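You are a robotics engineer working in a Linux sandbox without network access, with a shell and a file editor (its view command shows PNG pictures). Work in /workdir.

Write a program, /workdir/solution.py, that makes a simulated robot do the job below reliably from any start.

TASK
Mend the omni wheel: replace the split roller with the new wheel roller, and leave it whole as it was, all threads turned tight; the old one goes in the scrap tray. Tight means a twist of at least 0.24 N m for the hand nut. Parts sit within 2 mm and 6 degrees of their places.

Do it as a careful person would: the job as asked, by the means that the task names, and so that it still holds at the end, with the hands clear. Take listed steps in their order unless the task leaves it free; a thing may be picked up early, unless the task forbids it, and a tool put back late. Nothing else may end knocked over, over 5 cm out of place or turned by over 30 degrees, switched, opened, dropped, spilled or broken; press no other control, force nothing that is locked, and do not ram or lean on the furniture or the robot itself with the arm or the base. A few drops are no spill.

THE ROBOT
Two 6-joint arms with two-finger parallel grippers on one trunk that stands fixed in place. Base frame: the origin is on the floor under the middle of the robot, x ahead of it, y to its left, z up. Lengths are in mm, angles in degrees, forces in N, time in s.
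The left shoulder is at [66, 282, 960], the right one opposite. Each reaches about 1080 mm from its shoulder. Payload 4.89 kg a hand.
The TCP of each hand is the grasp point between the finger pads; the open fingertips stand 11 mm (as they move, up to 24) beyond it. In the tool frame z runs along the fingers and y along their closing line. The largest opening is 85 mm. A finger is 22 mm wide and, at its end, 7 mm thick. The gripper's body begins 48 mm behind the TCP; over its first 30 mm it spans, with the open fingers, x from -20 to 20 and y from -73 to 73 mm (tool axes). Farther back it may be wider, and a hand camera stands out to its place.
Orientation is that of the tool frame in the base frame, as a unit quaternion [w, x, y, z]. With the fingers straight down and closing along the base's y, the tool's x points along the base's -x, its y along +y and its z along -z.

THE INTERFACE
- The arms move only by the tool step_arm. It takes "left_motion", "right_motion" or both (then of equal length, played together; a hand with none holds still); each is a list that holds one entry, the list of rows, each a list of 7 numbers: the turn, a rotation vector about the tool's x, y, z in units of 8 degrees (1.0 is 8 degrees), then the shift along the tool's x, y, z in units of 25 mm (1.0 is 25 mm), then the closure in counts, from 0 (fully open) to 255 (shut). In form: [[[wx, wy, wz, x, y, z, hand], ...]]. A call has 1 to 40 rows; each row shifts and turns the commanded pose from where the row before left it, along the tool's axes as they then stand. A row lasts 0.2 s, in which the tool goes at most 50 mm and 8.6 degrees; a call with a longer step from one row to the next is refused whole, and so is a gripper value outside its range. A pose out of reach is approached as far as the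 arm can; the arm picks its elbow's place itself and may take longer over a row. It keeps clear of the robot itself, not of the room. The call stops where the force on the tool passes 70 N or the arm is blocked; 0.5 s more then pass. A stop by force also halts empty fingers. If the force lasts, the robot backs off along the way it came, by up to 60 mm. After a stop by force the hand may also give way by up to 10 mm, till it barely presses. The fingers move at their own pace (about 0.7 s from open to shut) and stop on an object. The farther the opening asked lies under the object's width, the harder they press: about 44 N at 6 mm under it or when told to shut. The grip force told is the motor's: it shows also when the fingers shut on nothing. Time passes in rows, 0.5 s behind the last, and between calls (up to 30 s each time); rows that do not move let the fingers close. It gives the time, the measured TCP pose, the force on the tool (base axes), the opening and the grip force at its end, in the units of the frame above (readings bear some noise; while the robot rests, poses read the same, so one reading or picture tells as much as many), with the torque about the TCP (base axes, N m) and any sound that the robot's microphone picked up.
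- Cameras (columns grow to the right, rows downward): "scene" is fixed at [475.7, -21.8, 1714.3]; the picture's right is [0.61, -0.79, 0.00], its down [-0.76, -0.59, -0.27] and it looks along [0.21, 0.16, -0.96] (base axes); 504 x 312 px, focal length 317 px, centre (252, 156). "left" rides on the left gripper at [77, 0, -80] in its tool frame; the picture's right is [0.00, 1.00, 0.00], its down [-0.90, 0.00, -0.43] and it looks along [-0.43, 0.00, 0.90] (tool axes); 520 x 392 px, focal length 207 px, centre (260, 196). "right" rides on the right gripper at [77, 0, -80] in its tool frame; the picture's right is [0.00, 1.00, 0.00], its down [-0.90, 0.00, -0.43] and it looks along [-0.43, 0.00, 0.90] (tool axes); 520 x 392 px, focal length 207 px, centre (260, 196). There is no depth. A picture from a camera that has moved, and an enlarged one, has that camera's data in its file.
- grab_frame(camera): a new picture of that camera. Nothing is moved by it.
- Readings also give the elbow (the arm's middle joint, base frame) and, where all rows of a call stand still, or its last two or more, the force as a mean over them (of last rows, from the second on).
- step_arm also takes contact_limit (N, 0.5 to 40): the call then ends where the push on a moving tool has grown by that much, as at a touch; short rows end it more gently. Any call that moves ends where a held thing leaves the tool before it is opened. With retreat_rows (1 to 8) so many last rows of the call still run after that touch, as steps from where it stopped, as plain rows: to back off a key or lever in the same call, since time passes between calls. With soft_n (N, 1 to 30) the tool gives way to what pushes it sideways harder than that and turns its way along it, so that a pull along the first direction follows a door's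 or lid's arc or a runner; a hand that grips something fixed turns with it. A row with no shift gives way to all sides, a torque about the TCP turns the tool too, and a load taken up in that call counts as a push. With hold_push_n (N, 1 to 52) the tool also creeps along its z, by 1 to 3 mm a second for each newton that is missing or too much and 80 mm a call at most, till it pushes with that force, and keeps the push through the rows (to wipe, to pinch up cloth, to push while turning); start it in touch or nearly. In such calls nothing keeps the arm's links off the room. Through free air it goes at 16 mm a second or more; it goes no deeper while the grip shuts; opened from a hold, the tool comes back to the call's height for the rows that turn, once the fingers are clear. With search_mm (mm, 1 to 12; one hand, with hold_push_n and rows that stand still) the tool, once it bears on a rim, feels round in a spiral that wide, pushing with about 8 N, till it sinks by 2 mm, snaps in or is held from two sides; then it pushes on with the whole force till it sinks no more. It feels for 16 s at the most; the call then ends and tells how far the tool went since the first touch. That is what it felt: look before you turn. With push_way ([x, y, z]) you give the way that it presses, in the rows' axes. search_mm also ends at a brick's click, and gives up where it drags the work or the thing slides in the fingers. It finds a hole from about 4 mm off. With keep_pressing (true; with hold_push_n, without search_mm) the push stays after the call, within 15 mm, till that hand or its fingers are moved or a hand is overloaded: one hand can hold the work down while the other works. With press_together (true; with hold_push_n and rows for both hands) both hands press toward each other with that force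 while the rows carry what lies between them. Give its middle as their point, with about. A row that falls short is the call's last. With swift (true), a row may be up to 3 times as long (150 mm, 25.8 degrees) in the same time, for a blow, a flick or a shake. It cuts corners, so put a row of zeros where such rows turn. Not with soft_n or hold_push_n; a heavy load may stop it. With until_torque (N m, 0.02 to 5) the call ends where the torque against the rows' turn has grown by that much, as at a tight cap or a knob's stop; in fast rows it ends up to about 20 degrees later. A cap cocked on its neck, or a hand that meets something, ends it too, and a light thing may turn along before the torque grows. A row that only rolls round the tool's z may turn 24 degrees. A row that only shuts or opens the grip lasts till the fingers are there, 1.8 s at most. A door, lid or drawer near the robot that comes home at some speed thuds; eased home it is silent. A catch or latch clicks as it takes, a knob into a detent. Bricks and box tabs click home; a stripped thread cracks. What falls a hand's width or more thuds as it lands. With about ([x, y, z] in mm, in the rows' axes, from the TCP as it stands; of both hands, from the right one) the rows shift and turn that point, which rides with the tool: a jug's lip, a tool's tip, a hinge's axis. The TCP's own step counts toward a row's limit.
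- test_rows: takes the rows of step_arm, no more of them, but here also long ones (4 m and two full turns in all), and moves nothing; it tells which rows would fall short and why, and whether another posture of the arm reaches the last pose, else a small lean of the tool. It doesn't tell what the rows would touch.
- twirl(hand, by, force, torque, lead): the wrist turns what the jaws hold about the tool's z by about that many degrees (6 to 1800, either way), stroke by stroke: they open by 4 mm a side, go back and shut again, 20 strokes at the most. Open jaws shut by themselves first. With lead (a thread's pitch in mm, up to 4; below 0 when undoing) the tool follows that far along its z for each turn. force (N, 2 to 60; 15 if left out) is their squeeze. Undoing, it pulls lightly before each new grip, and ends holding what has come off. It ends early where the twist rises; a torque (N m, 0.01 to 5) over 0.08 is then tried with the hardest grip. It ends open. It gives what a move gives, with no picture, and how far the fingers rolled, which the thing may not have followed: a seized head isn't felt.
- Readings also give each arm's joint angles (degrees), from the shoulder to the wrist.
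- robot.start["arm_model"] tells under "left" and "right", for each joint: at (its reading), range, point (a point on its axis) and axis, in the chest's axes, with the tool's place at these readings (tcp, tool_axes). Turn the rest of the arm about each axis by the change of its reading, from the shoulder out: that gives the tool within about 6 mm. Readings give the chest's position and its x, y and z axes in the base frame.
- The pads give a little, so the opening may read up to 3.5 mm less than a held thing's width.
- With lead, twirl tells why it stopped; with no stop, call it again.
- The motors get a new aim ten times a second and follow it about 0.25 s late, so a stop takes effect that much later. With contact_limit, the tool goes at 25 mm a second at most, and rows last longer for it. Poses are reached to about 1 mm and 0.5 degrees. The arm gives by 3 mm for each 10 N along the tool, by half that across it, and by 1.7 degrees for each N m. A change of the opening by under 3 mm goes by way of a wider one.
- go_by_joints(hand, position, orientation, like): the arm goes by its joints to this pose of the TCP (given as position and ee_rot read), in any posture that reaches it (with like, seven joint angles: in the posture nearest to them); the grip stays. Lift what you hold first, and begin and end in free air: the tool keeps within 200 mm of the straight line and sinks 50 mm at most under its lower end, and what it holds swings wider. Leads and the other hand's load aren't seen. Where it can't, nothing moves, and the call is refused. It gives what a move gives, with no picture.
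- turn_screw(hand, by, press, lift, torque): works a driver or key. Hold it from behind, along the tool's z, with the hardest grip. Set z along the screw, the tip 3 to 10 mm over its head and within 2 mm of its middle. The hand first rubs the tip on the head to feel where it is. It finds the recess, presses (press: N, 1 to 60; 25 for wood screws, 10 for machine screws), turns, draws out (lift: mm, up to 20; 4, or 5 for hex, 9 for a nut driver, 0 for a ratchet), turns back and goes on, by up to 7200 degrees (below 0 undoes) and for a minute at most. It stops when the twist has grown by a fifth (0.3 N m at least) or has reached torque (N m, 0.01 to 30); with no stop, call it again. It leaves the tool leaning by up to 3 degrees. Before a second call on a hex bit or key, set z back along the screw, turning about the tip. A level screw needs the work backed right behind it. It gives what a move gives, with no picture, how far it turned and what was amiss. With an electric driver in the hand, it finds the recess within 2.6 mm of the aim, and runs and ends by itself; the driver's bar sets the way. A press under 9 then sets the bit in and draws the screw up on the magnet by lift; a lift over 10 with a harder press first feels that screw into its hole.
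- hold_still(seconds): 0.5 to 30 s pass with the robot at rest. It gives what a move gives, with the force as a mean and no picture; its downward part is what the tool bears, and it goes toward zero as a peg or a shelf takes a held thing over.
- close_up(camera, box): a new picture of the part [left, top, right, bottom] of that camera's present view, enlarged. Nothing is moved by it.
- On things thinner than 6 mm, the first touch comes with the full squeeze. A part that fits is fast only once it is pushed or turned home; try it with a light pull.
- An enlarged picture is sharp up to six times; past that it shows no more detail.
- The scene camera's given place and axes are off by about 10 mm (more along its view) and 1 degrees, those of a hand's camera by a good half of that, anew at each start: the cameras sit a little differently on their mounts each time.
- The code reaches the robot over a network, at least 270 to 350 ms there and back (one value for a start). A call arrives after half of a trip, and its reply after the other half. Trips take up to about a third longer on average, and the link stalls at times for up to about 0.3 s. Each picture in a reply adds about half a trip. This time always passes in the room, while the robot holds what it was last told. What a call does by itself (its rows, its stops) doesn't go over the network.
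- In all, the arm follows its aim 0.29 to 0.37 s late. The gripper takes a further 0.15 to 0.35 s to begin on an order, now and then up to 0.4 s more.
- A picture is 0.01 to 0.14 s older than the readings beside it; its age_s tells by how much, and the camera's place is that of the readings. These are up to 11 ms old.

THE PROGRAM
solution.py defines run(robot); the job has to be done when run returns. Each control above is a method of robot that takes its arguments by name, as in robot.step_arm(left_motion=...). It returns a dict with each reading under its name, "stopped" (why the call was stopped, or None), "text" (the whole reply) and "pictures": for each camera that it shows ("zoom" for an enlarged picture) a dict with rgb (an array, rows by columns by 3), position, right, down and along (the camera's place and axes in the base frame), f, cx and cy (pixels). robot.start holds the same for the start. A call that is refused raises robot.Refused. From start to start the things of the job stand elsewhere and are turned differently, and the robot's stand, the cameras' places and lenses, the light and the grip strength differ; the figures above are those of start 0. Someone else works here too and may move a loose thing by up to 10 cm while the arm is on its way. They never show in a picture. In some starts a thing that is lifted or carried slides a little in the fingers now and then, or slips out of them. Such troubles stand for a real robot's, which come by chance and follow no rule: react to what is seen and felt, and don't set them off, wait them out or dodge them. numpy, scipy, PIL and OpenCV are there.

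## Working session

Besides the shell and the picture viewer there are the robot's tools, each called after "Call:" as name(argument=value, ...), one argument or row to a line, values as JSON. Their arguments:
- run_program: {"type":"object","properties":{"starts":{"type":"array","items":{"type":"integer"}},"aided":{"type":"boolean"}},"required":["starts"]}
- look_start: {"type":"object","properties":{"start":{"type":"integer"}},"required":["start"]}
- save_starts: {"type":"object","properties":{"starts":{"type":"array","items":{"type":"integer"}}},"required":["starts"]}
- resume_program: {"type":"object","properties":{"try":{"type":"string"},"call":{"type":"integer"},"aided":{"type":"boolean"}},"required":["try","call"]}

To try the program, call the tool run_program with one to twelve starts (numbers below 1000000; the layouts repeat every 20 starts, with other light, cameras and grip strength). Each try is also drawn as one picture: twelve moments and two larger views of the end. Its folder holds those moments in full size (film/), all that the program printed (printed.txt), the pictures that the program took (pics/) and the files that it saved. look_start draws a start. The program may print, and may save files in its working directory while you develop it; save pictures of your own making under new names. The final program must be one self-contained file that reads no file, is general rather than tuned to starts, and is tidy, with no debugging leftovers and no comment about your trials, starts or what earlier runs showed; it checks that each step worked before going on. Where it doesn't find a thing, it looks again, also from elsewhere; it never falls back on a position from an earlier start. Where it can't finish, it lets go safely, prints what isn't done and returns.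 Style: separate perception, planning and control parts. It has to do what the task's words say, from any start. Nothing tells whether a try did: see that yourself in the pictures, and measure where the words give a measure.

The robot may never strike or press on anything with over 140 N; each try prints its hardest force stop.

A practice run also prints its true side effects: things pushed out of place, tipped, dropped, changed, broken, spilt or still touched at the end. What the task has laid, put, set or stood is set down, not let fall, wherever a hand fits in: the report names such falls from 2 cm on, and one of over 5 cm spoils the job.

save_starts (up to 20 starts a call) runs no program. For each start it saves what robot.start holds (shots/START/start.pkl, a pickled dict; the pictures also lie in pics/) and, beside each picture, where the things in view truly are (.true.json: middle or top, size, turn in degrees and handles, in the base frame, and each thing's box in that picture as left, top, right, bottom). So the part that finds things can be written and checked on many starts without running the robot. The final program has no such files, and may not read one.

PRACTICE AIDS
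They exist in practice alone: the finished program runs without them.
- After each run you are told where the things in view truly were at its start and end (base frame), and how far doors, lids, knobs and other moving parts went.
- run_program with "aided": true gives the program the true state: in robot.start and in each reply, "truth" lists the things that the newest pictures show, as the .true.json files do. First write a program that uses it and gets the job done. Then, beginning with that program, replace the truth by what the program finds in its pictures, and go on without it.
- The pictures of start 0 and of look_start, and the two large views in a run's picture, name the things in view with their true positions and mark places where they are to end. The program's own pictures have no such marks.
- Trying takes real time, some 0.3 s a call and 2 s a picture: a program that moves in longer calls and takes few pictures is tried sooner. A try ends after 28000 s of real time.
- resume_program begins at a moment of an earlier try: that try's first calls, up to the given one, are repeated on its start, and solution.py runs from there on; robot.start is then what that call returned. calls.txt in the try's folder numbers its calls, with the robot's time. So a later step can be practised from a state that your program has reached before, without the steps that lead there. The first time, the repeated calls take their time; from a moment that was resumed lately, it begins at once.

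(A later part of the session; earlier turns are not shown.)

```bash
cd /workdir && cat src/20_vision.py
```

```text
# =============================================================================
# Perception
# =============================================================================

BENCH_RGB = np.array([200.0, 165.0, 112.0])   # every picture is balanced so that the bench looks so
CONTRAST = {                                  # colour mixes that are high on a part, nil on the bench
    "grey": np.array([0.15, -0.86, 1.0]),
    "green": np.array([-0.60, 1.0, -0.40]),
    "red": np.array([0.60, -1.0, 0.40]),
    "yellow": np.array([0.05, 0.62, -1.0]),
    "black": np.array([-0.4, -0.4, -0.2]),
    "olive": np.array([-1.0, 0.3, 0.2]),
}


def tints(rgb):
    """Logarithms of how much redder, bluer and lighter than the bench a colour is."""
    r, g, b = np.moveaxis(np.log((rgb + 4) / (BENCH_RGB + 4)), -1, 0)
    return r - g, b - g, g


class View:
    """A picture with its camera; for a hand's camera also the tool that may hide things."""

    def __init__(self, picture, tool=None, width=None):
        self.rgb = picture["rgb"].astype(np.float32)
        axes = np.column_stack([picture["right"], picture["down"], picture["along"]])
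        self.told = Pose(np.array(picture["position"], float), Rotation.from_matrix(axes).as_matrix())
        self.camera = self.told
        self.f = picture["f"]
        self.centre = np.array([picture["cx"], picture["cy"]]) - 0.5
        self.tool, self.width = tool, width

    def bench_colour(self):
        """The deepest tan that fills a fair part of the picture, or None."""
        pixels = cv2.blur(self.rgb, (3, 3))[::3, ::3].reshape(-1, 3)
        warm, blue, light = tints(pixels)
        tan = (abs(warm) < 0.18) & (light > -0.8)
        levels = np.arange(-0.2, 0.2, 0.01)
        shares = np.array([np.mean(tan & (abs(blue - level) < 0.025)) for level in levels])
        peaks = (shares > 0.035) & (shares == ndimage.maximum_filter1d(shares, 9))
        if not peaks.any():
            return None
        return np.median(pixels[tan & (abs(blue - levels[peaks][0]) < 0.035)], axis=0)

    def balance(self, bench_rgb):
        if bench_rgb is not None:
            self.rgb *= (BENCH_RGB / bench_rgb).astype(np.float32)
        return self

    def project(self, points):
        local = self.camera.inner(points)
        return self.f * local[..., :2] / np.maximum(local[..., 2:], 1.0) + self.centre

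    def sample(self, image, pixels):
        grid = pixels.astype(np.float32)
        return cv2.remap(image, grid[..., 0], grid[..., 1], cv2.INTER_LINEAR,
                         borderMode=cv2.BORDER_REPLICATE)

    def sees(self, points):
        """Which points lie in the picture and are not behind the gripper."""
        pixels = self.project(points)
        seen = np.all((pixels > 2) & (pixels < np.array(self.rgb.shape[1::-1]) - 3), -1)
        if self.tool is None:
            return seen
        eye, local = self.tool.inner(self.camera.p), self.tool.inner(points)
        tip, run = fingertip(self.width), np.maximum(eye[0] - local[..., 0], 1e-3)
        for x in (-12.0, -6.0, 0.0, 6.0, 12.0):
            crossing = eye + (local - eye) * ((eye[0] - x) / run)[..., None]
            back, out = tip - crossing[..., 2], abs(crossing[..., 1]) - self.width / 2
            finger = (back > -1) & (out > -0.7) & (out < 9 + np.maximum(0.7 * back, 2 * back - 45))
            seen &= ~((finger | (back > 55)) & (local[..., 0] < x))
        return seen


class Map:
    """Views laid out on a level plane, x along the columns and y along the rows."""

    def __init__(self, views, middle, radius, cell):
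        steps = np.arange(-radius, radius + cell / 2, cell)
        x, y = np.meshgrid(steps, steps)
        self.cell = cell
        self.points = np.stack([x, y, 0 * x], -1) + middle
        self.seen = np.array([view.sees(self.points) for view in views])
        layers = []
        for view in views:
            blur = view.f * cell / np.linalg.norm(view.camera.p - middle) / 3
            picture = cv2.GaussianBlur(view.rgb, (0, 0), max(blur, 0.3))
            layers.append(view.sample(picture, view.project(self.points)))
        self.warm, self.blue, self.light = tints(np.array(layers))

    def mask(self, colour):
        """At each place, the share of the views which show that colour there."""
        warm, blue, light = self.warm, self.blue, self.light
        shows = {
            "bench": (abs(warm) < 0.1) & (blue < 0.12) & (blue > -0.25) & (light > -0.7),
            "green": (warm < -0.45) & (blue < 0.25),
            "red": (warm > 0.42) & (blue > -0.05),
            "yellow": (blue < -0.5) & (warm > -0.25) & (warm < 0.4),
            "grey": (blue > 0.17) & (warm > -0.4) & (warm < 0.05) & (light > -0.9),
            "black": (light < -1.0) & (abs(warm) < 0.45),
            "olive": (light < -0.6) & (warm < -0.04) & (warm > -0.45) & (blue < 0.25),
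        }[colour]
        return np.sum(shows & self.seen, 0) / np.maximum(np.sum(self.seen, 0), 1)

    def distance(self, point):
        return np.linalg.norm(self.points[..., :2] - point[:2], axis=-1)

    def share(self, mask, kernel):
        """At each place, the share of the kernel's cells that the mask fills."""
        return cv2.filter2D(mask.astype(np.float32), -1, kernel / kernel.sum(),
                            borderType=cv2.BORDER_CONSTANT)

    def band(self, inner, outer):
        steps = np.arange(-int(outer / self.cell), int(outer / self.cell) + 1) * self.cell
        r = np.hypot(*np.meshgrid(steps, steps))
        return ((r >= inner) & (r <= outer)).astype(np.float32)

    def stencil(self, outline, yaw, radius):
        half = int(radius / self.cell)
        corners = (outline @ turn("z", yaw).T)[:, :2] / self.cell + half
        return cv2.fillPoly(np.zeros((2 * half + 1,) * 2, np.float32),
                            [np.round(corners * 16).astype(np.int32)], 1.0, shift=4)

    def peak(self, score):
        index = np.unravel_index(np.argmax(score), score.shape)
        return float(score[index]), self.points[index].copy()


@dataclass
class Edges:
    """Points of a shape with the pixels where their edges were found."""
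    points: np.ndarray
    pixels: np.ndarray
    normals: np.ndarray
    sought: int

    def misses(self, view, pose):
        return np.sum((view.project(pose.outer(self.points)) - self.pixels) * self.normals, -1)


def find_edges(view, part, pose, reach):
    """Seek the part's outline in the picture, up to reach (mm) from where the pose puts it."""
    points, along, outward = part.shape.outline(pose.inner(view.camera.p))
    seen = view.sees(pose.outer(points))
    points, along, outward = points[seen], along[seen], outward[seen]
    if len(points) < 8:
        return Edges(np.zeros((0, 3)), np.zeros((0, 2)), np.zeros((0, 2)), 8)
    pixels = view.project(pose.outer(points))
    normals = (view.project(pose.outer(points + 0.1 * along)) - pixels)[:, ::-1] * [1, -1]
    normals /= np.linalg.norm(normals, axis=1, keepdims=True) + 1e-9
    out = view.project(pose.outer(points + 0.1 * outward)) - pixels
    normals *= np.sign(np.sum(normals * out, 1))[:, None]

    span = max(2.5, reach * view.f / np.linalg.norm(pose.p - view.camera.p))
    steps = np.arange(-np.ceil(span) - 3, np.ceil(span) + 3.1, 0.5)
    image = view.rgb @ CONTRAST[part.colour].astype(np.float32)
    lines = view.sample(image, pixels[:, None] + steps[:, None] * normals[:, None])
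    fall = -ndimage.gaussian_filter1d(lines, 1.6, axis=1, order=1, mode="nearest")
    crest = (fall > np.roll(fall, 1, 1)) & (fall >= np.roll(fall, -1, 1)) & (abs(steps) <= span)
    best = np.argmax(crest * fall * (1 - 0.4 * (steps / span) ** 2).clip(0), 1).clip(1, len(steps) - 2)
    index = np.arange(len(points))
    before, top, after = (fall[index, best + k] for k in (-1, 0, 1))
    good = crest[index, best] & (top > max(0.6, 0.3 * np.percentile(top, 75)))
    shift = steps[best] + 0.25 * (after - before) / np.maximum(2 * top - before - after, 1e-6)
    return Edges(points[good], (pixels + shift[:, None] * normals)[good], normals[good], len(points))


LEVEL = np.array([9.0, 9.0, 0.02, 0.01, 0.01, 9.0])      # how freely a fit may shift and turn a pose
ANY_HEIGHT = np.array([9.0, 9.0, 9.0, 0.01, 0.01, 9.0])
ON_SHAFT = np.array([0.3, 0.3, 9.0, 0.01, 0.01, 9.0])
NO_ROLL = np.array([9.0, 9.0, 9.0, 0.01, 9.0, 9.0])
ANY_POSE = np.full(6, 9.0)
CLOSE = (3.0, 1.5, 0.7, 0.5)                             # how far each round of a fit seeks the edges
WIDE = (6.0, 4.0, *CLOSE)


def fit_pose(view, part, guess, freedom=LEVEL, reaches=CLOSE):
    """Fit the part to the picture; gives the pose and the share of its outline that agrees."""
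    step = np.zeros(6)
    for reach in reaches:
        edges = find_edges(view, part, guess.nudged(step), reach)
        if len(edges.points) < 8:
            return guess, 0.0
        scale = max(0.4, 0.3 * reach * view.f / np.linalg.norm(guess.p - view.camera.p))

        def residuals(x):
            return np.concatenate([tempered(edges.misses(view, guess.nudged(x)), scale), x / freedom])

        step = least_squares(residuals, step, x_scale=np.minimum(freedom, 1.0), max_nfev=12).x
    pose = guess.nudged(step)
    return pose, float(np.sum(abs(edges.misses(view, pose)) < 1.0) / edges.sought)


def agreement(view, part, pose, reach):
    """How much of the part's outline has an edge near it, nearer ones counting for more."""
    edges = find_edges(view, part, pose, reach)
    misses = edges.misses(view, pose) * np.linalg.norm(pose.p - view.camera.p) / view.f
    return float(np.sum(1 - np.minimum(abs(misses) / reach, 1)) / edges.sought)


def best_fit(view, part, guesses, freedom, reaches=CLOSE):
    """The best of the fits from the six likeliest of these guesses."""
    likeliest = sorted(guesses, key=lambda guess: -agreement(view, part, guess, 0.7 * reaches[0]))[:6]
    return max((fit_pose(view, part, guess, freedom, reaches) for guess in likeliest), key=lambda fit: fit[1])


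def tempered(misses, scale):
    """Residuals whose squares grow only slowly for outliers."""
    return np.sign(misses) * scale * np.sqrt(np.log1p((misses / scale) ** 2))


def match_part(views, part, near, radius, cell, shunned=(), surround=None):
    """The score and level pose of the likeliest patch of the part's colour and outline near a pose.

    Shunned are (point, radius) pairs; surround is the colour that the patch has to lie amid.
    """
    chart = Map(views, near.p + part.waist * UP, radius + part.radius + 32, cell)
    mask, handicap = chart.mask(part.colour), 9.0 * (chart.distance(near.p) > radius)
    for point, keep_off in shunned:
        handicap += 9.0 * (chart.distance(point) < keep_off)
    if surround:
        amid = chart.share(chart.mask(surround), chart.band(part.radius + 16, part.radius + 30))
        handicap += 2 * np.maximum(0.55 - amid, 0)
    found = []
    steps = np.arange(-7, 8) if part.period in (45, 180) else np.zeros(1)     # the others look round
    for yaw in near.yaw + steps * part.period / 15:
        inside = chart.stencil(part.footprint, yaw, part.radius + 12)
        gap = ndimage.distance_transform_edt(inside == 0) * cell
        halo = ((gap > 4) & (gap < 11)).astype(np.float32)
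        score, point = chart.peak(chart.share(mask, inside) - chart.share(mask, halo) - handicap)
        found.append((score, Pose.level(point - part.waist * UP, yaw)))
    return max(found, key=lambda item: item[0])


def fit_askew(view, part, guesses):
    """Fit a part that seems to lie at one of these level poses, but lies or leans on something."""
    sight = view.camera.p - guesses[0].p
    raised = [guess.shifted(height * sight / sight[2]) for guess in guesses for height in (-12, -4, 4, 12, 20)]
    leaning = [guess.nudged([0, 0, 0, *tilt * heading(way)])
               for guess in raised for tilt in (12, 24) for way in range(0, 360, 45)]
    level, tilted = best_fit(view, part, raised, ANY_HEIGHT, WIDE), best_fit(view, part, leaning, ANY_POSE, WIDE)
    return tilted if tilted[1] > level[1] + 0.1 and tilted[0].tilt < 30 else level


def measure_part(view, part, near, radius):
    """The exact pose of a part that lies within radius of a pose, or None."""
    score, rough = match_part([view], part, near, radius, 1.0)
    yaws = np.arange(4) * part.period / 4 if part.period < 45 else [0.0]
    guesses = [Pose.level(rough.p, rough.yaw + yaw) for yaw in yaws if score > 0.3]
    pose, share = best_fit(view, part, [near, *guesses], LEVEL)
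    if guesses and share < 0.6 and part.shape is not BARREL:
        pose, share = fit_askew(view, part, guesses)
    if share < {OLD_ROLLER: 0.2, NEW_ROLLER: 0.4}.get(part, 0.55):     # cracks and forks break up a roller's outline
        return None
    yaw = near.yaw if part is CAP else nearest(pose.yaw, near.yaw, part.period)
    return pose.nudged([0, 0, 0, 0, 0, yaw - pose.yaw])


def measure_on_shaft(view, part, seat):
    """The pose of a part that is on the shaft, at its seat or higher, or None."""
    yaws = [0.0] if part is CAP else np.arange(0, part.period, 7.5)
    guesses = [Pose.level(seat.p + height * UP, seat.yaw + yaw)
               for height in np.arange(0, SHAFT_LENGTH + 1 - part.seat.p[2], 4) for yaw in yaws]
    pose, share = best_fit(view, part, guesses, ON_SHAFT)
    if share < 0.55 or flat_distance(pose.p, seat.p) > 3 or pose.p[2] < seat.p[2] - 3:
        return None
    height = pose.p[2] if pose.p[2] > seat.p[2] + 2 else seat.p[2]
    return Pose.level(at_height(seat.p, height), nearest(pose.yaw, seat.yaw, part.period))


def measure_held(view, part, expected):
    """The pose of the part in the fingers: as high and level as expected unless it clearly slid."""
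    slid = [expected.nudged([0, 0, height, 0, 0, yaw])
            for height, yaw in ((0, 0), (4, 0), (-4, 0), (-8, 0), (0, 5), (0, -5))]
    pose, share = expected, 0.15
    for guesses, freedom, gain in (([expected], LEVEL, 0.1), (slid, ANY_HEIGHT, 0.1),
                                   (slid, NO_ROLL if part.shape is BARREL else ANY_POSE, 0.15)):
        fit = best_fit(view, part, guesses, freedom)
        if fit[1] > share + gain:
            pose, share = fit
    return pose


def spot_on_top(views, part, hub, yaw):
    """The rough pose of a part that lies loose on top of the wheel, or None."""
    shunned = [(hub.p, 0.5 * part.radius + 6)]
    if part is NEW_ROLLER:
        shunned += [(bay_middle(hub, bay), 18) for bay in range(1, 8)]
    levels = [Pose.level(hub.p + (height + part.underside) * UP, yaw) for height in range(0, 21, 4)]
    score, pose = max((match_part(views, part, level, HUB.radius, 1.5, shunned) for level in levels),
                      key=lambda item: item[0])
    return pose if score > 0.45 else None


def spot_wheel(view, bench_z):
    """The score and place of the likeliest ring of green rollers amid bare bench."""
    chart = Map([view], np.array([650.0, 0.0, bench_z + HUB_HEIGHT]), 620, 4.0)
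    green = chart.mask("green")
    rollers = np.minimum(chart.share(green, chart.band(50, 74)), 0.45)
    amid = np.minimum(chart.share(chart.mask("bench"), chart.band(82, 104)), 0.6)
    return chart.peak(rollers * amid / 0.27 - 2 * chart.share(green, chart.band(0, 36)))


def measure_wheel(view, near, heights=(0.0,)):
    """The pose of the closed wheel near a point, and the share of the cover's rim that agrees."""
    found = []
    for height in heights:
        chart = Map([view], near + (height + COVER.waist) * UP, 115, 1.5)
        grey, green = chart.mask("grey"), chart.mask("green")
        for yaw in range(0, 45, 3):
            spokes = chart.stencil(COVER.footprint, yaw, 72)
            score, point = chart.peak(chart.share(grey, spokes * chart.band(40, 72))
                                      + chart.share(green, (1 - spokes) * chart.band(52, 72)))
            found.append((score, Pose.level(point - COVER.waist * UP, yaw)))
    likeliest = sorted(found, key=lambda item: -item[0])[:len(heights)]
    return max((fit_pose(view, COVER, pose, ANY_HEIGHT, (5.0, 3.0, 1.5, 0.7, 0.5))
                for _, pose in likeliest), key=lambda fit: fit[1])


def calibrate(views, poses, height=None):
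    """Find the error of the camera's mount and the wheel's pose that make all the views agree.

    poses holds the wheel's pose as each view alone shows it; height is its z if that is known.
    Also gives the share of the cover's rim that agrees.
    """
    rough = Pose.level(np.mean([pose.p for pose in poses], 0), poses[0].yaw)
    cameras = [view.camera for view in views]
    edges = [find_edges(view, COVER, Pose.level(pose.p, nearest(pose.yaw, rough.yaw, 45)), 0.6)
             for view, pose in zip(views, poses)]

    def wheel_for(x):
        for view, camera in zip(views, cameras):
            view.camera = camera.nudged(x[:6])
        return rough.nudged([*x[6:8], x[8] if height is None else height - rough.p[2], 0, 0, x[9]])

    def misses(x):
        wheel = wheel_for(x)
        return np.concatenate([found.misses(view, wheel) for view, found in zip(views, edges)])

    x = np.zeros(10)
    for scale in (5.0, 0.5, 0.5, 0.5):
        x = least_squares(lambda x: np.concatenate([tempered(misses(x), scale), x / 30]), x, max_nfev=25).x
        edges = [find_edges(view, COVER, wheel_for(x), 0.6) for view in views]
    return x[:6], wheel_for(x), np.sum(abs(misses(x)) < 1.0) / sum(found.sought for found in edges)


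def green_shares(views, hub):
    """How much green each of the eight bays shows, beginning at the hub's x axis."""
    chart = Map(views, hub.p + 5 * UP, 80, 1.5)
    green = chart.mask("green")
    return np.array([green[chart.distance(bay_middle(hub, bay)) < 7].mean() for bay in range(8)])


class Eye:
    """A hand's camera, with what has been learnt of its mount and its colours."""

    def __init__(self, hand):
        self.hand = hand
        self.whole = View(hand.robot.start["pictures"][hand.side])
        self.mount = hand.pose.inverse() @ self.whole.told
        self.mount_error = np.zeros(6)
        self.bench_rgb = self.whole.bench_colour()
        self.sightings = []

    def look(self, point=None, radius=0.0):
        """A new view: the whole picture, or one enlarged round a point."""
        hand = self.hand
        if point is None:
            reply = hand.robot.grab_frame(camera=hand.side)
        else:
            reply = hand.robot.close_up(camera=hand.side, box=self.box(point, radius))
        view = View(next(iter(reply["pictures"].values())), hand.pose, hand.width)
        self.sightings.append((hand.pose, view.told.p))
        if point is None and view.bench_colour() is not None:
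            self.bench_rgb = view.bench_colour()
        return self.correct(view.balance(self.bench_rgb))

    def box(self, point, radius):
        self.whole.camera = (self.hand.pose @ self.mount).nudged(self.mount_error)
        size = np.array(self.whole.rgb.shape[1::-1])
        depth = self.whole.camera.inner(point)[2]
        half = size / 2 * np.clip(2 * radius * self.whole.f / depth / size[1], 0.2, 1.0)
        middle = np.clip(self.whole.project(point), half, size - half)
        return [int(round(edge)) for edge in (*(middle - half), *(middle + half))]

    def correct(self, view):
        """Allow for the mount's error, and for the steady shift between camera and arm readings."""
        design = np.vstack([np.hstack([tool.R, np.eye(3)[:, :2]]) for tool, _ in self.sightings])
        gaps = np.concatenate([place - tool.outer(self.mount.p) for tool, place in self.sightings])
        shift = np.linalg.solve(design.T @ design + 0.01 * np.eye(5), design.T @ gaps)[3:]
        view.camera = Pose(view.told.p - [*shift, 0], view.told.R).nudged(self.mount_error)
        return view
```

```bash
cd /workdir && cat src/40_hand.py; cat x_slip2.py x_dbg.py; cat lg.py; ls runs | tail -30
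```

```text
# =============================================================================
# Control
# =============================================================================

class Hand:
    """One arm with its gripper. It keeps the newest readings."""

    def __init__(self, robot, side):
        self.robot, self.side = robot, side
        self.sign = 1 if side == "left" else -1
        self.base = np.add(robot.start["chest position"], robot.start["arm_model"][side]["point"][0])
        self.load = None
        self.note(robot.start)
        self.closure = closure_for(self.width)

    def note(self, reply):
        side = self.side
        w, x, y, z = reply[f"{side}_ee_rot"]
        self.pose = Pose(np.array(reply[f"{side}_position"], float),
                         Rotation.from_quat([x, y, z, w]).as_matrix())
        self.width = reply[f"{side}_width"]
        self.force = np.array(reply[f"{side}_ft_force"])
        self.twist = reply[f"{side}_ft_torque"][2]
        self.stopped = reply["stopped"]
        self.heard_snap = "snap" in reply["text"]

    def easy_yaw(self, point):
        """The yaw that puts the wrist in the middle of its range over this point."""
        lean = np.degrees(np.arcsin(133 / flat_distance(point, self.base)))
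        return bearing(point - self.base) + self.sign * lean

    def within_reach(self, pose):
        """The pose, drawn in toward the arm's base as far as the elbow needs to stay bent."""
        wrist = pose.outer([0, 0, -242]) - self.base
        farthest = np.hypot(np.sqrt(795 ** 2 - wrist[2] ** 2) + 100, 133)
        return pose.shifted(at_height(wrist, 0) * min(farthest / np.hypot(*wrist[:2]) - 1, 0))

    def yaw_at(self, pose):
        return nearest(bearing(pose.R[:, 1]) - 90, self.easy_yaw(pose.p))

    @property
    def yaw(self):
        return self.yaw_at(self.pose)

    def play(self, rows, **options):
        rows = [[*map(float, row), self.closure] for row in rows]
        self.note(self.robot.step_arm(**{f"{self.side}_motion": [rows]}, **options))
        if self.load and self.width < self.load.width - 9:
            lost, self.load = self.load, None
            raise Mishap(f"the {lost.name} is not in the fingers")

    def rows_through(self, poses):
        steps = [a.inverse() @ b for a, b in zip([self.pose, *poses], poses)]
        return [[*Rotation.from_matrix(s.R).as_rotvec(degrees=True) / 8, *s.p / 25] for s in steps]

    def line(self, start, end, stride):
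        """Poses from start to end; the yaw goes round the way that the wrist allows."""
        swing = self.yaw_at(end) - self.yaw_at(start)
        lean = Rotation.from_matrix((turn("z", swing) @ start.R).T @ end.R).as_rotvec(degrees=True)
        count = int(max(np.linalg.norm(end.p - start.p) / stride,
                        np.hypot(swing, np.linalg.norm(lean)) / 8.2)) + 1
        return [Pose(start.p + t * (end.p - start.p), turn("z", t * swing) @ start.R)
                .nudged([0, 0, 0, *t * lean]) for t in np.arange(1, count + 1) / count]

    def move(self, *waypoints):
        """Go through the waypoints in straight lines, as far as they are in reach, and come to rest."""
        stride, poses = 30.0 if self.load else 42.0, []
        waypoints = [self.within_reach(pose) for pose in waypoints]
        for start, end in zip([self.pose, *waypoints], waypoints):
            poses += [self.within_reach(pose) for pose in self.line(start, end, stride)] + [end]
        poses.append(waypoints[-1])
        for _ in range(10):
            batch, poses = poses[:MOST_ROWS], poses[MOST_ROWS:]
            self.play(self.rows_through(batch))
            if self.stopped and "left the tool" not in self.stopped:
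                raise Failure(f"the {self.side} arm was held up: {self.stopped}")
            if self.stopped:     # fingers that spring back from a touch also end a call
                reached = np.argmin([np.linalg.norm(pose.p - self.pose.p) for pose in batch])
                poses = self.line(self.pose, batch[reached], stride) + batch[reached + 1:] + poses
            if not poses:
                break
        if np.linalg.norm(self.pose.p - waypoints[-1].p) > 20:
            raise Failure(f"the {self.side} arm can't reach {waypoints[-1].p.round()}")

    def feel_to(self, target, newtons=5):
        """Go slowly to the target; tells whether something was touched on the way."""
        self.play(self.rows_through(self.line(self.pose, target, 5.0)[:MOST_ROWS]), contact_limit=newtons)
        return bool(self.stopped)

    def settle(self, target):
        """Take out the last millimetre or two; rows under a held push run true."""
        for _ in range(3):
            self.play(self.rows_through(self.line(self.pose, target, 5.0)), hold_push_n=1)
            if flat_distance(self.pose.p, target.p) < 0.45 and abs(self.pose.p[2] - target.p[2]) < 0.9:
                return

    def press(self, newtons, rows, line=None, way=-UP, **options):
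        """Creep up or down, at 0.4 mm a row for each newton, till the push is that strong.

        It first lines up over the pose given as line, or else gives way to what pushes it aside.
        """
        line = line or self.pose.shifted(0.15 * self.force)
        poses = self.line(self.pose, Pose(at_height(line.p, self.pose.p[2]), line.R), 5.0)
        poses = (poses + poses[-1:] * rows)[:MOST_ROWS]
        self.play(self.rows_through(poses), hold_push_n=newtons,
                  push_way=[float(c) for c in way @ self.pose.R], **options)

    def creep(self, distance, newtons, line=None):
        """Press on for as long as it takes to rise by that distance, or to sink if it's negative."""
        self.press(newtons, int(abs(distance) / (0.4 * newtons)) + 3, line, np.sign(distance) * UP)

    def rest(self, rows=1, **options):
        self.play([[0] * 6] * rows, **options)

    def roll(self, degrees, rate, **options):
        """Turn about the upright tool, anticlockwise from above, by rate degrees a row."""
        count = int(abs(degrees) / rate) + 1
        self.play([[0, 0, -degrees / count / 8, 0, 0, 0]] * count, **options)

    def set_opening(self, width):
        """The fingers go to this opening during the next move."""
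        self.load, self.closure = None, closure_for(width)

    def release(self, width):
        """Ease off any push, then open."""
        self.press(1, 3)
        self.set_opening(width)
        self.rest()

    def grip(self, part):
        self.load, self.closure = part, SHUT
        self.rest()
        if abs(self.width - part.width) > 3.5:
            raise Mishap(f"the fingers didn't close on the {part.name}")



# ---- practice only: let the cover go from carrying height near the rim; stop once it is back on
_rng = None; _count = {}
_bring = Job.bring
def _drop(job, part):
    global _rng
    hand = job.hand
    _rng = _rng or np.random.default_rng(int(abs(job.robot.start['left_ft_force'][0] * 1000 + job.robot.start['right_ft_force'][1] * 7000 + job.hub.p[0])))
    pose = job.carried_pose(job.hub.p + _rng.uniform(65, 115) * heading(_rng.uniform(0, 360)) + 66 * UP)
    job.travel(pose @ job.held.inverse())
    L('DROP', part.name)
    hand.closure = closure_for(part.opening); hand.rest(3)
    hand.closure = SHUT; hand.rest(); hand.rest(2)
def bring(self, part, target, clear):
    key = (part, flat_distance(target.p, self.hub.p) < 10)
    _count[key] = _count.get(key, 0) + 1
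    if part is COVER and _count[key] <= (1 if key[1] else 2): _drop(self, part)
    return _bring(self, part, target, clear)
Job.bring = bring
_steps = Job.steps
Job.steps = lambda self: _steps(self)[:9]


# ---------------------------------------------------------------- debug layer
import pickle, traceback, functools, time as _time
np.set_printoptions(suppress=True, precision=2, linewidth=220)
DBG = dict(t=0.0, n=0, depth=0, truth={}, job=None, log=None, look=0)
TRUE_NAME = {"hub cap": "hub cap", "hand nut": "hand nut", "sprocket": "drive sprocket", "cover": "wheel cover",
             "split roller": "split roller", "hub": "wheel hub"}
def L(*a):
    if DBG['log'] is None: DBG['log'] = open('log.txt', 'w')
    print(f"{DBG['n']:4d} {DBG['t']:6.1f} " + '  ' * DBG['depth'] + ' '.join(str(x) for x in a), file=DBG['log'], flush=True)
def fmt(x):
    if isinstance(x, Pose): return f"<{x.p.round(2)} y{x.yaw:.1f} t{min(x.tilt,180-x.tilt):.1f}>"
    if isinstance(x, Part): return x.name
    if isinstance(x, View): return f"view{getattr(x,'n','')}"
    if isinstance(x, (tuple, list)): return '(' + ', '.join(fmt(y) for y in x[:8]) + ')'
    if isinstance(x, (float, np.floating)): return f"{x:.2f}"
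    if isinstance(x, np.ndarray): return str(x.round(2))
    if isinstance(x, (Hand, Job, Eye)): return ''
    if isinstance(x, partial): return x.func.__name__
    if callable(x): return getattr(x, '__name__', '?')
    if isinstance(x, dict): return '{' + ', '.join(f'{fmt(k)}: {fmt(v)}' for k, v in x.items()) + '}'
    return str(x)
class Proxy:
    def __init__(s, r): s.r = r; s.start = r.start; s.Refused = r.Refused
    def __getattr__(s, name):
        f = getattr(s.r, name)
        def call(**k):
            DBG['n'] += 1
            try: o = f(**k)
            except s.r.Refused as e:
                L('REFUSED', name, e); raise
            DBG['t'] = o.get('time', DBG['t'])
            if o.get('truth'): DBG['truth'] = o['truth']
            if name == 'step_arm':
                side = 'left' if 'left_motion' in k else 'right'
                rows = k[side + '_motion'][0]
                opts = {a: (np.round(b, 1).tolist() if a == 'push_way' else b) for a, b in k.items() if not a.endswith('motion')}
                extra = [l[:150] for l in o['text'].split('\n') if not l.startswith(('left_', 'right_', 'chest', 'time', 'right joints', 'left joints')) and l.strip()]
                w, x, y, z = o[side + '_ee_rot']; R = Rotation.from_quat([x, y, z, w]).as_matrix()
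                L(f". {side[0]}{len(rows)} g{rows[-1][6]:.0f} {opts if opts else ''} p={np.array(o[side+'_position'])} y{bearing(R[:,1])-90:.1f} F={np.array(o[side+'_ft_force'])} Tz={o[side+'_ft_torque'][2]} w={o[side+'_width']}",
                  *(['STOP'] if o['stopped'] else []), *extra)
            return o
        return call
def traced(f, label, before=True):
    @functools.wraps(f)
    def g(*a, **k):
        args = ' '.join(x for x in map(fmt, a) if x)
        if before: L('>', label, args)
        DBG['depth'] += 1; c = _time.process_time()
        try: r = f(*a, **k)
        except (Failure, Mishap) as e:
            DBG['depth'] -= 1; L('!!', label, type(e).__name__, e); raise
        DBG['depth'] -= 1
        if r is not None or not before: L('<', label, '' if before else args, '=>', fmt(r), f'[{_time.process_time()-c:.1f}s]' if not before else '')
        return r
    return g
import inspect
for _n, _f in list(vars(Job).items()):
    if inspect.isfunction(_f) and not inspect.isgeneratorfunction(_f) and _n not in ('__init__', 'seat', 'mounted', 'steps', 'travel', 'clearance', 'height_over', 'carried_pose', 'things', 'loose_grasp'):
        setattr(Job, _n, traced(_f, _n))
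for _n in ('match_part', 'measure_part', 'measure_held', 'measure_on_shaft', 'spot_wheel', 'spot_on_top', 'fit_askew', 'measure_wheel', 'calibrate', 'green_shares', 'choose_spots'):
    globals()[_n] = traced(globals()[_n], _n, False)
_look = Eye.look
def look(self, *a, **k):
    v = _look(self, *a, **k); DBG['look'] += 1; v.n = DBG['look']
    d = dict(vars(v)); d['rgb'] = np.clip(v.rgb, 0, 255).astype(np.uint8); d['truth'] = DBG['truth']
    for key in ('told', 'camera', 'tool'): d[key] = (d[key].p, d[key].R)
    pickle.dump(d, open(f"v{v.n:03d}.pkl", 'wb'))
    tr = ''
    if a and DBG['truth']:
        near = sorted((t for t in DBG['truth'] if 'centre' in t), key=lambda t: np.linalg.norm(np.array(t['centre']) - a[0]))[:1]
        tr = ' '.join(f"TRUE {t['name']} {t['centre']} y{t['yaw']} t{t.get('tilt')}" for t in near)
    load = self.hand.load
    if load and DBG['truth']:
        near = min((t for t in DBG['truth'] if 'centre' in t), key=lambda t: np.linalg.norm(np.array(t['centre']) - self.hand.pose.outer([0, 0, 21])))
        tr = f"HELD {near['name']} intool {self.hand.pose.inner(near['centre']).round(1)} y{near['yaw']} t{near.get('tilt')}"
    L('@ view', v.n, *map(fmt, a), tr)
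    return v
Eye.look = look
_run = run
def run(robot):
    try: _run(Proxy(robot))
    except Exception:
        L(traceback.format_exc()); print(traceback.format_exc()[-600:])
    print('sim time', DBG['t'], 'calls', DBG['n'], 'looks', DBG['look'])
import sys,re
# lg.py run_dir from to [level]   level 0: only events, 1: no settle rows, 2: all
d=sys.argv[1]; a,b=int(sys.argv[2]),int(sys.argv[3]); lev=int(sys.argv[4]) if len(sys.argv)>4 else 1
for l in open(f'runs/{d}/log.txt'):
    m=re.match(r'\s*(\d+)\s+([\d.]+) (.*)',l)
    if not m: print(l.rstrip()[:200]); continue
    n=int(m[1]); s=m[3].strip()
    if not a<=n<=b: continue
    if lev<2:
        if re.match(r'[<>] (overlook|pick_out|measure_hub|look_at_wheel|regrip_nut|free_spot|let_go|choose_spots|grasp|lift_clear|take|tray_view)',s) or s.startswith('< bring') or s.startswith(('> turn_nut','> lower')): continue
        if s.startswith('< match_part'): s=re.sub(r'\(\(\[.*\) bench','',s)
        if s.startswith('.') and "'hold_push_n': 1}" in s and 'STOP' not in s and 'heard' not in s: continue
    if lev<1:
        if s.startswith('.') and 'STOP' not in s and 'heard' not in s: continue
        if s.startswith(('< match_part','< turn_nut','> bring','< measure_wheel')) or (s.startswith('@') and 'TRUE' not in s): continue
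    s=re.sub(r", 'push_way': \[[^\]]*\]",'',s).replace("'hold_push_n': ",'push').replace("the commanded pose now lies on the row's line, as far along as the tool got",'')
    s=re.sub(r' +',' ',s); s=re.sub(r' \[\d+\.\ds\]','',s)
    print(n,m[2],s[:190])
023_start89
023_start90
023_start91
024_start100
024_start101
024_start102
024_start103
024_start104
024_start105
024_start106
024_start107
024_start108
024_start109
024_start110
024_start111
025_start112
025_start113
025_start114
025_start115
026_start113
026_start115
026_start116
026_start117
027_start117
028_start118
028_start119
028_start120
028_start121
028_start122
028_start123
```

```bash
cd /workdir && python ev.py 028 | head -80; grep -n "DROP\|!!" runs/028_start120/log.txt | head -40
```

```text
start118 T=0.07 55:!!lower the hub cap is not in the fingers | 191:!!set_down the cover is not in the fingers
start119 T=0.07 168:!!set_down the cover is not in the fingers
start120 T=0.08 167:!!set_down the cover is not in the fingers | 251:!!shift the cover keeps getting away
start121 T=0.05 167:!!set_down the cover is not in the fingers | 211:notseen cover | 223:notseen cover | 235:notseen cover | 247:notseen cover | 259:notseen cover | 271:notseen cover | 281:!!locate the cover doesn't lie so that it can be taken
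start122 T=0.06 166:!!set_down the cover is not in the fingers | 262:notseen new roller | 293:!!slide_on the cover is not in the fingers
start123 T=0.05 164:!!set_down the cover is not in the fingers
352: 165  404.0       DROP cover
355: 167  407.9     !! set_down Mishap the cover is not in the fingers
415: 190  463.2       !! grasp Mishap the cover is not in the fingers
416: 190  463.2     !! take Mishap the cover is not in the fingers
476: 213  519.5       !! grasp Mishap the cover is not in the fingers
477: 213  519.5     !! take Mishap the cover is not in the fingers
537: 236  576.2       !! grasp Mishap the cover is not in the fingers
538: 236  576.2     !! take Mishap the cover is not in the fingers
584: 251  615.2   !! shift Failure the cover keeps getting away
585: 251  615.2 !! lay_aside Failure the cover keeps getting away
```

```bash
cd /workdir && grep -n "DROP\|!!" runs/028_start121/log.txt | head -40; cat vw.py
```

```text
352: 165  405.4       DROP cover
355: 167  409.5     !! set_down Mishap the cover is not in the fingers
418: 192  474.6       DROP cover
421: 194  478.6     !! set_down Mishap the cover is not in the fingers
661: 281  756.6       !! locate Failure the cover doesn't lie so that it can be taken
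662: 281  756.6     !! take Failure the cover doesn't lie so that it can be taken
663: 281  756.6   !! shift Failure the cover doesn't lie so that it can be taken
664: 281  756.6 !! lay_aside Failure the cover doesn't lie so that it can be taken
# vw.py run cols scale n n n   (or run:n)
exec(open('t_lib.py').read())
run,cols,sc=sys.argv[1],int(sys.argv[2]),float(sys.argv[3])
save([draw(V(*(n.split(':') if ':' in n else (run,n))),[],sc,label=n) for n in sys.argv[4:]],cols)
```

```bash
cd /workdir && python lg.py 028_start120 165 215 1
```

```text
165 404.0 . l10 g255 p=[772.8 -48.7 865.3] y-24.2 F=[-0.2 0.4 -0.7] Tz=0.0 w=39.9
165 404.0 DROP cover
166 405.9 . l3 g100 p=[772.8 -48.6 865.3] y-24.2 F=[-0.4 -0.4 -0.6] Tz=0.0 w=52.5
167 407.9 . l1 g255 p=[772.8 -48.6 865.3] y-24.2 F=[ 0. 0.4 -0.7] Tz=0.02 w=0.0
167 407.9 !! set_down Mishap the cover is not in the fingers
167 407.9 > recover cover
168 410.1 . l2 g100 p=[772.8 -48.7 865.3] y-24.2 F=[ 1. -0.8 0.6] Tz=-0.01 w=51.5
168 410.1 > let_wheel_go
168 410.1 > find_in_wheel cover
169 412.9 . l9 g100 p=[771.4 45.9 878.8] y-18.4 F=[ 0.3 -0.6 -0.3] Tz=0.02 w=51.5
170 412.9 @ view 32 [774.95 44.74 772. ] 88 TRUE wheel hub [775.0, 45.0, 789.0] y-88.0 t0
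170 412.9 < measure_on_shaft view32 cover <[775.13 44.81 767. ] y-133.3 t0.0> => None
171 417.6 . l14 g100 p=[776.3 41.4 878.9] y72.0 F=[-0.2 -0.2 -0.6] Tz=-0.01 w=51.5
172 417.6 @ view 33 [775.13 44.81 772. ] 88 TRUE wheel hub [775.0, 45.0, 789.0] y-88.0 t0
172 417.6 < measure_on_shaft view33 cover <[774.77 44.55 767. ] y-133.3 t0.0> => None
172 417.6 > find_again cover
172 417.6 > find_on_top cover
173 421.7 . l10 g100 p=[779.5 19.2 918.6] y-258.3 F=[-0.2 -0.2 -0.3] Tz=0.02 w=51.5
174 421.7 @ view 34 [774.77 44.55 772. ] 125 TRUE wheel hub [775.0, 45.0, 789.0] y-88.0 t0
175 427.4 . l21 g100 p=[749. 51.9 918.5] y-18.4 F=[ 0.5 0.6 -0.5] Tz=-0.03 w=51.5
176 427.4 @ view 35 [774.77 44.55 772. ] 125 TRUE wheel hub [775.0, 45.0, 789.0] y-88.0 t0
177 433.0 . l21 g100 p=[795.6 62.3 918.5] y-138.4 F=[-0.2 -0.1 -0.1] Tz=0.02 w=51.5
178 433.0 @ view 36 [774.77 44.55 772. ] 125 TRUE wheel hub [775.0, 45.0, 789.0] y-88.0 t0
178 433.0 < match_part (view34, view35, view36) cover <[774.77 44.55 767. ] y-139.3 t0.0> 70.65 1.50 (([774.77 44.55 767. ], 41.33)) => (0.25, <[778.47 3.25 767. ] y-139.3 t0.0>)
178 433.0 < match_part (view34, view35, view36) cover <[774.77 44.55 771. ] y-139.3 t0.0> 70.65 1.50 (([774.77 44.55 767. ], 41.33)) => (0.27, <[782.97 -23.75 771. ] y-136.3 t0.0>)
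178 433.0 < match_part (view34, view35, view36) cover <[774.77 44.55 775. ] y-139.3 t0.0> 70.65 1.50 (([774.77 44.55 767. ], 41.33)) => (0.29, <[782.97 -22.25 775. ] y-136.3 t0.0>)
178 433.0 < match_part (view34, view35, view36) cover <[774.77 44.55 779. ] y-139.3 t0.0> 70.65 1.50 (([774.77 44.55 767. ], 41.33)) => (0.31, <[787.47 -23.75 779. ] y-142.3 t0.0>)
178 433.0 < match_part (view34, view35, view36) cover <[774.77 44.55 783. ] y-139.3 t0.0> 70.65 1.50 (([774.77 44.55 767. ], 41.33)) => (0.31, <[779.97 -25.25 783. ] y-145.3 t0.0>)
178 433.0 < match_part (view34, view35, view36) cover <[774.77 44.55 787. ] y-139.3 t0.0> 70.65 1.50 (([774.77 44.55 767. ], 41.33)) => (0.33, <[778.47 -25.25 787. ] y-145.3 t0.0>)
178 433.0 < spot_on_top (view34, view35, view36) cover <[774.77 44.55 767. ] y-133.3 t0.0> -139.29 => None
178 433.0 > search cover [772.14 -48.26 740. ]
179 438.9 . l14 g100 p=[ 763.9 32.2 1100.9] y-114.2 F=[-0.2 -0.2 -0.7] Tz=0.03 w=51.5
180 438.9 @ view 37
181 446.0 . l28 g100 p=[ 708.2 -81.9 1100.2] y65.8 F=[-1.4 0.2 0. ] Tz=-0.02 w=51.5
182 446.0 @ view 38
182 446.0 < match_part (view37, view38) cover <[772.14 -48.26 740. ] y-139.3 t0.0> 330 2.50 => (0.57, <[781.99 -55.91 740. ] y-136.3 t0.0>)
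182 446.0 < search => <[781.99 -55.91 740. ] y-136.3 t0.0>
182 446.0 < find_again => <[781.99 -55.91 740. ] y-136.3 t0.0>
182 446.0 > locate cover
183 450.7 . l14 g100 p=[782.7 -56. 816. ] y65.3 F=[ 0.1 -0.1 -0.4] Tz=-0.02 w=51.5
184 450.7 @ view 39 [781.99 -55.91 740. ] 98.65 TRUE wheel cover [781.0, -58.0, 772.0] y-91.0 t20
184 450.7 < match_part (view39) cover <[781.99 -55.91 740. ] y-136.3 t0.0> 22 1.00 => (0.63, <[783.34 -48.56 740. ] y-139.3 t0.0>)
184 450.7 < fit_askew view39 cover (<[783.34 -48.56 740. ] y-139.3 t0.0>) => (<[778.71 -55.41 763.67] y-135.4 t20.3>, 0.87)
184 450.7 < measure_part view39 cover <[781.99 -55.91 740. ] y-136.3 t0.0> 22 => <[778.71 -55.41 763.67] y-135.4 t20.3>
185 455.2 . l10 g100 p=[742.4 -36. 835.4] y67.9 F=[0.6 1.2 0.1] Tz=0.01 w=51.5
186 457.3 . l14 g100 {'contact_limit': 5} p=[757. -44.6 821.1] y67.8 F=[-0.3 0.2 0.3] Tz=0.03 w=51.5 left hand out of reach, approached as far as the arm can: row 6 (row 6: joint 3 at its end (1 is at
190 463.2 . l1 g255 p=[758.3 -45.3 815.2] y67.8 F=[-1.4 -0.3 0.1] Tz=0.01 w=0.0
190 463.2 !! grasp Mishap the cover is not in the fingers
190 463.2 !! take Mishap the cover is not in the fingers
190 463.2 > recover cover
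191 465.4 . l2 g100 p=[758.3 -45.3 815.2] y67.8 F=[ 0. -0.1 0. ] Tz=0.02 w=52.2
191 465.4 > let_wheel_go
191 465.4 > find_in_wheel cover
192 469.9 . l18 g100 p=[772.8 43.1 879.7] y-18.4 F=[-0.5 0.4 0.2] Tz=0.0 w=52.2
193 469.9 @ view 40 [774.77 44.55 772. ] 88 TRUE wheel hub [775.0, 45.0, 789.0] y-88.0 t0
193 469.9 < measure_on_shaft view40 cover <[774.94 44.67 767. ] y-133.4 t0.0> => None
194 474.5 . l13 g100 p=[774.6 42.8 878.2] y72.0 F=[0.3 0. 0.2] Tz=-0.01 w=52.2
195 474.5 @ view 41 [774.94 44.67 772. ] 88 TRUE wheel hub [775.0, 45.0, 789.0] y-88.0 t0
195 474.5 < measure_on_shaft view41 cover <[774.6 44.76 767. ] y-133.4 t0.0> => None
195 474.5 > find_again cover
195 474.5 > find_on_top cover
196 478.4 . l10 g100 p=[779.4 19. 919.3] y-258.4 F=[ 0. -0.2 0. ] Tz=0.0 w=52.2
197 478.4 @ view 42 [774.6 44.76 772. ] 125 TRUE wheel hub [775.0, 45.0, 789.0] y-88.0 t0
198 484.1 . l21 g100 p=[750.2 53.5 917.5] y-18.3 F=[-0.1 -0.2 0. ] Tz=-0.01 w=52.2
199 484.1 @ view 43 [774.6 44.76 772. ] 125 TRUE wheel hub [775.0, 45.0, 789.0] y-88.0 t0
200 489.7 . l21 g100 p=[794.1 62. 917.8] y-138.1 F=[ 0.5 0.4 -0.6] Tz=0.02 w=52.2
201 489.7 @ view 44 [774.6 44.76 772. ] 125 TRUE wheel hub [775.0, 45.0, 789.0] y-88.0 t0
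201 489.7 < match_part (view42, view43, view44) cover <[774.6 44.76 767. ] y-135.4 t0.0> 70.65 1.50 (([774.6 44.76 767. ], 41.33)) => (0.25, <[778.3 3.46 767. ] y-138.4 t0.0>)
201 489.7 < match_part (view42, view43, view44) cover <[774.6 44.76 771. ] y-135.4 t0.0> 70.65 1.50 (([774.6 44.76 767. ], 41.33)) => (0.27, <[782.8 -23.54 771. ] y-135.4 t0.0>)
201 489.7 < match_part (view42, view43, view44) cover <[774.6 44.76 775. ] y-135.4 t0.0> 70.65 1.50 (([774.6 44.76 767. ], 41.33)) => (0.29, <[782.8 -20.54 775. ] y-135.4 t0.0>)
201 489.7 < match_part (view42, view43, view44) cover <[774.6 44.76 779. ] y-135.4 t0.0> 70.65 1.50 (([774.6 44.76 767. ], 41.33)) => (0.32, <[787.3 -23.54 779. ] y-141.4 t0.0>)
201 489.7 < match_part (view42, view43, view44) cover <[774.6 44.76 783. ] y-135.4 t0.0> 70.65 1.50 (([774.6 44.76 767. ], 41.33)) => (0.31, <[779.8 -25.04 783. ] y-147.4 t0.0>)
201 489.7 < match_part (view42, view43, view44) cover <[774.6 44.76 787. ] y-135.4 t0.0> 70.65 1.50 (([774.6 44.76 767. ], 41.33)) => (0.33, <[778.3 -25.04 787. ] y-144.4 t0.0>)
201 489.7 < spot_on_top (view42, view43, view44) cover <[774.6 44.76 767. ] y-133.4 t0.0> -135.44 => None
201 489.7 > search cover [778.71 -55.41 740. ]
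202 495.5 . l14 g100 p=[ 762.9 28.6 1100.7] y-114.5 F=[ 0.2 0.1 -0.8] Tz=0.0 w=52.2
203 495.5 @ view 45
204 502.6 . l28 g100 p=[ 706.5 -81.2 1100.8] y65.2 F=[ 0.2 0.5 -1. ] Tz=0.01 w=52.2
205 502.6 @ view 46
205 502.6 < match_part (view45, view46) cover <[778.71 -55.41 740. ] y-135.4 t0.0> 330 2.50 => (0.59, <[783.56 -55.56 740. ] y-138.4 t0.0>)
205 502.6 < search => <[783.56 -55.56 740. ] y-138.4 t0.0>
205 502.6 < find_again => <[783.56 -55.56 740. ] y-138.4 t0.0>
205 502.6 > locate cover
206 507.6 . l14 g100 p=[785. -56.9 814.4] y65.5 F=[ 0.3 -0.2 -0.3] Tz=-0.01 w=52.2
207 507.6 @ view 47 [783.56 -55.56 740. ] 98.65 TRUE wheel cover [780.0, -58.0, 772.0] y-91.0 t20
207 507.6 < match_part (view47) cover <[783.56 -55.56 740. ] y-138.4 t0.0> 22 1.00 => (0.62, <[782.91 -47.21 740. ] y-138.4 t0.0>)
207 507.6 < fit_askew view47 cover (<[782.91 -47.21 740. ] y-138.4 t0.0>) => (<[778.22 -54.91 763.87] y-135.5 t20.3>, 0.87)
207 507.6 < measure_part view47 cover <[783.56 -55.56 740. ] y-138.4 t0.0> 22 => <[778.22 -54.91 763.87] y-135.5 t20.3>
208 511.4 . l5 g100 p=[743.3 -34.1 836.5] y67.9 F=[-0.1 -0.1 -0.5] Tz=0.0 w=52.2
209 513.8 . l14 g100 {'contact_limit': 5} p=[757.7 -44.9 819.1] y67.9 F=[ 0.1 -0.8 -0.2] Tz=0.02 w=52.2 left hand out of reach, approached as far as the arm can: row 7 (row 7: joint 3 at its end (1 is
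213 519.5 . l1 g255 p=[758.6 -45.6 814.2] y67.8 F=[-0.4 -0.6 0.2] Tz=-0.01 w=0.0
213 519.5 !! grasp Mishap the cover is not in the fingers
213 519.5 !! take Mishap the cover is not in the fingers
213 519.5 > recover cover
214 521.6 . l2 g100 p=[758.6 -45.7 814. ] y67.8 F=[ 0.4 -0.5 0.4] Tz=0.02 w=52.1
214 521.6 > let_wheel_go
214 521.6 > find_in_wheel cover
215 526.2 . l18 g100 p=[773.3 44.9 878.3] y-17.8 F=[ 0.5 -0.5 -0.6] Tz=0.0 w=52.1
```

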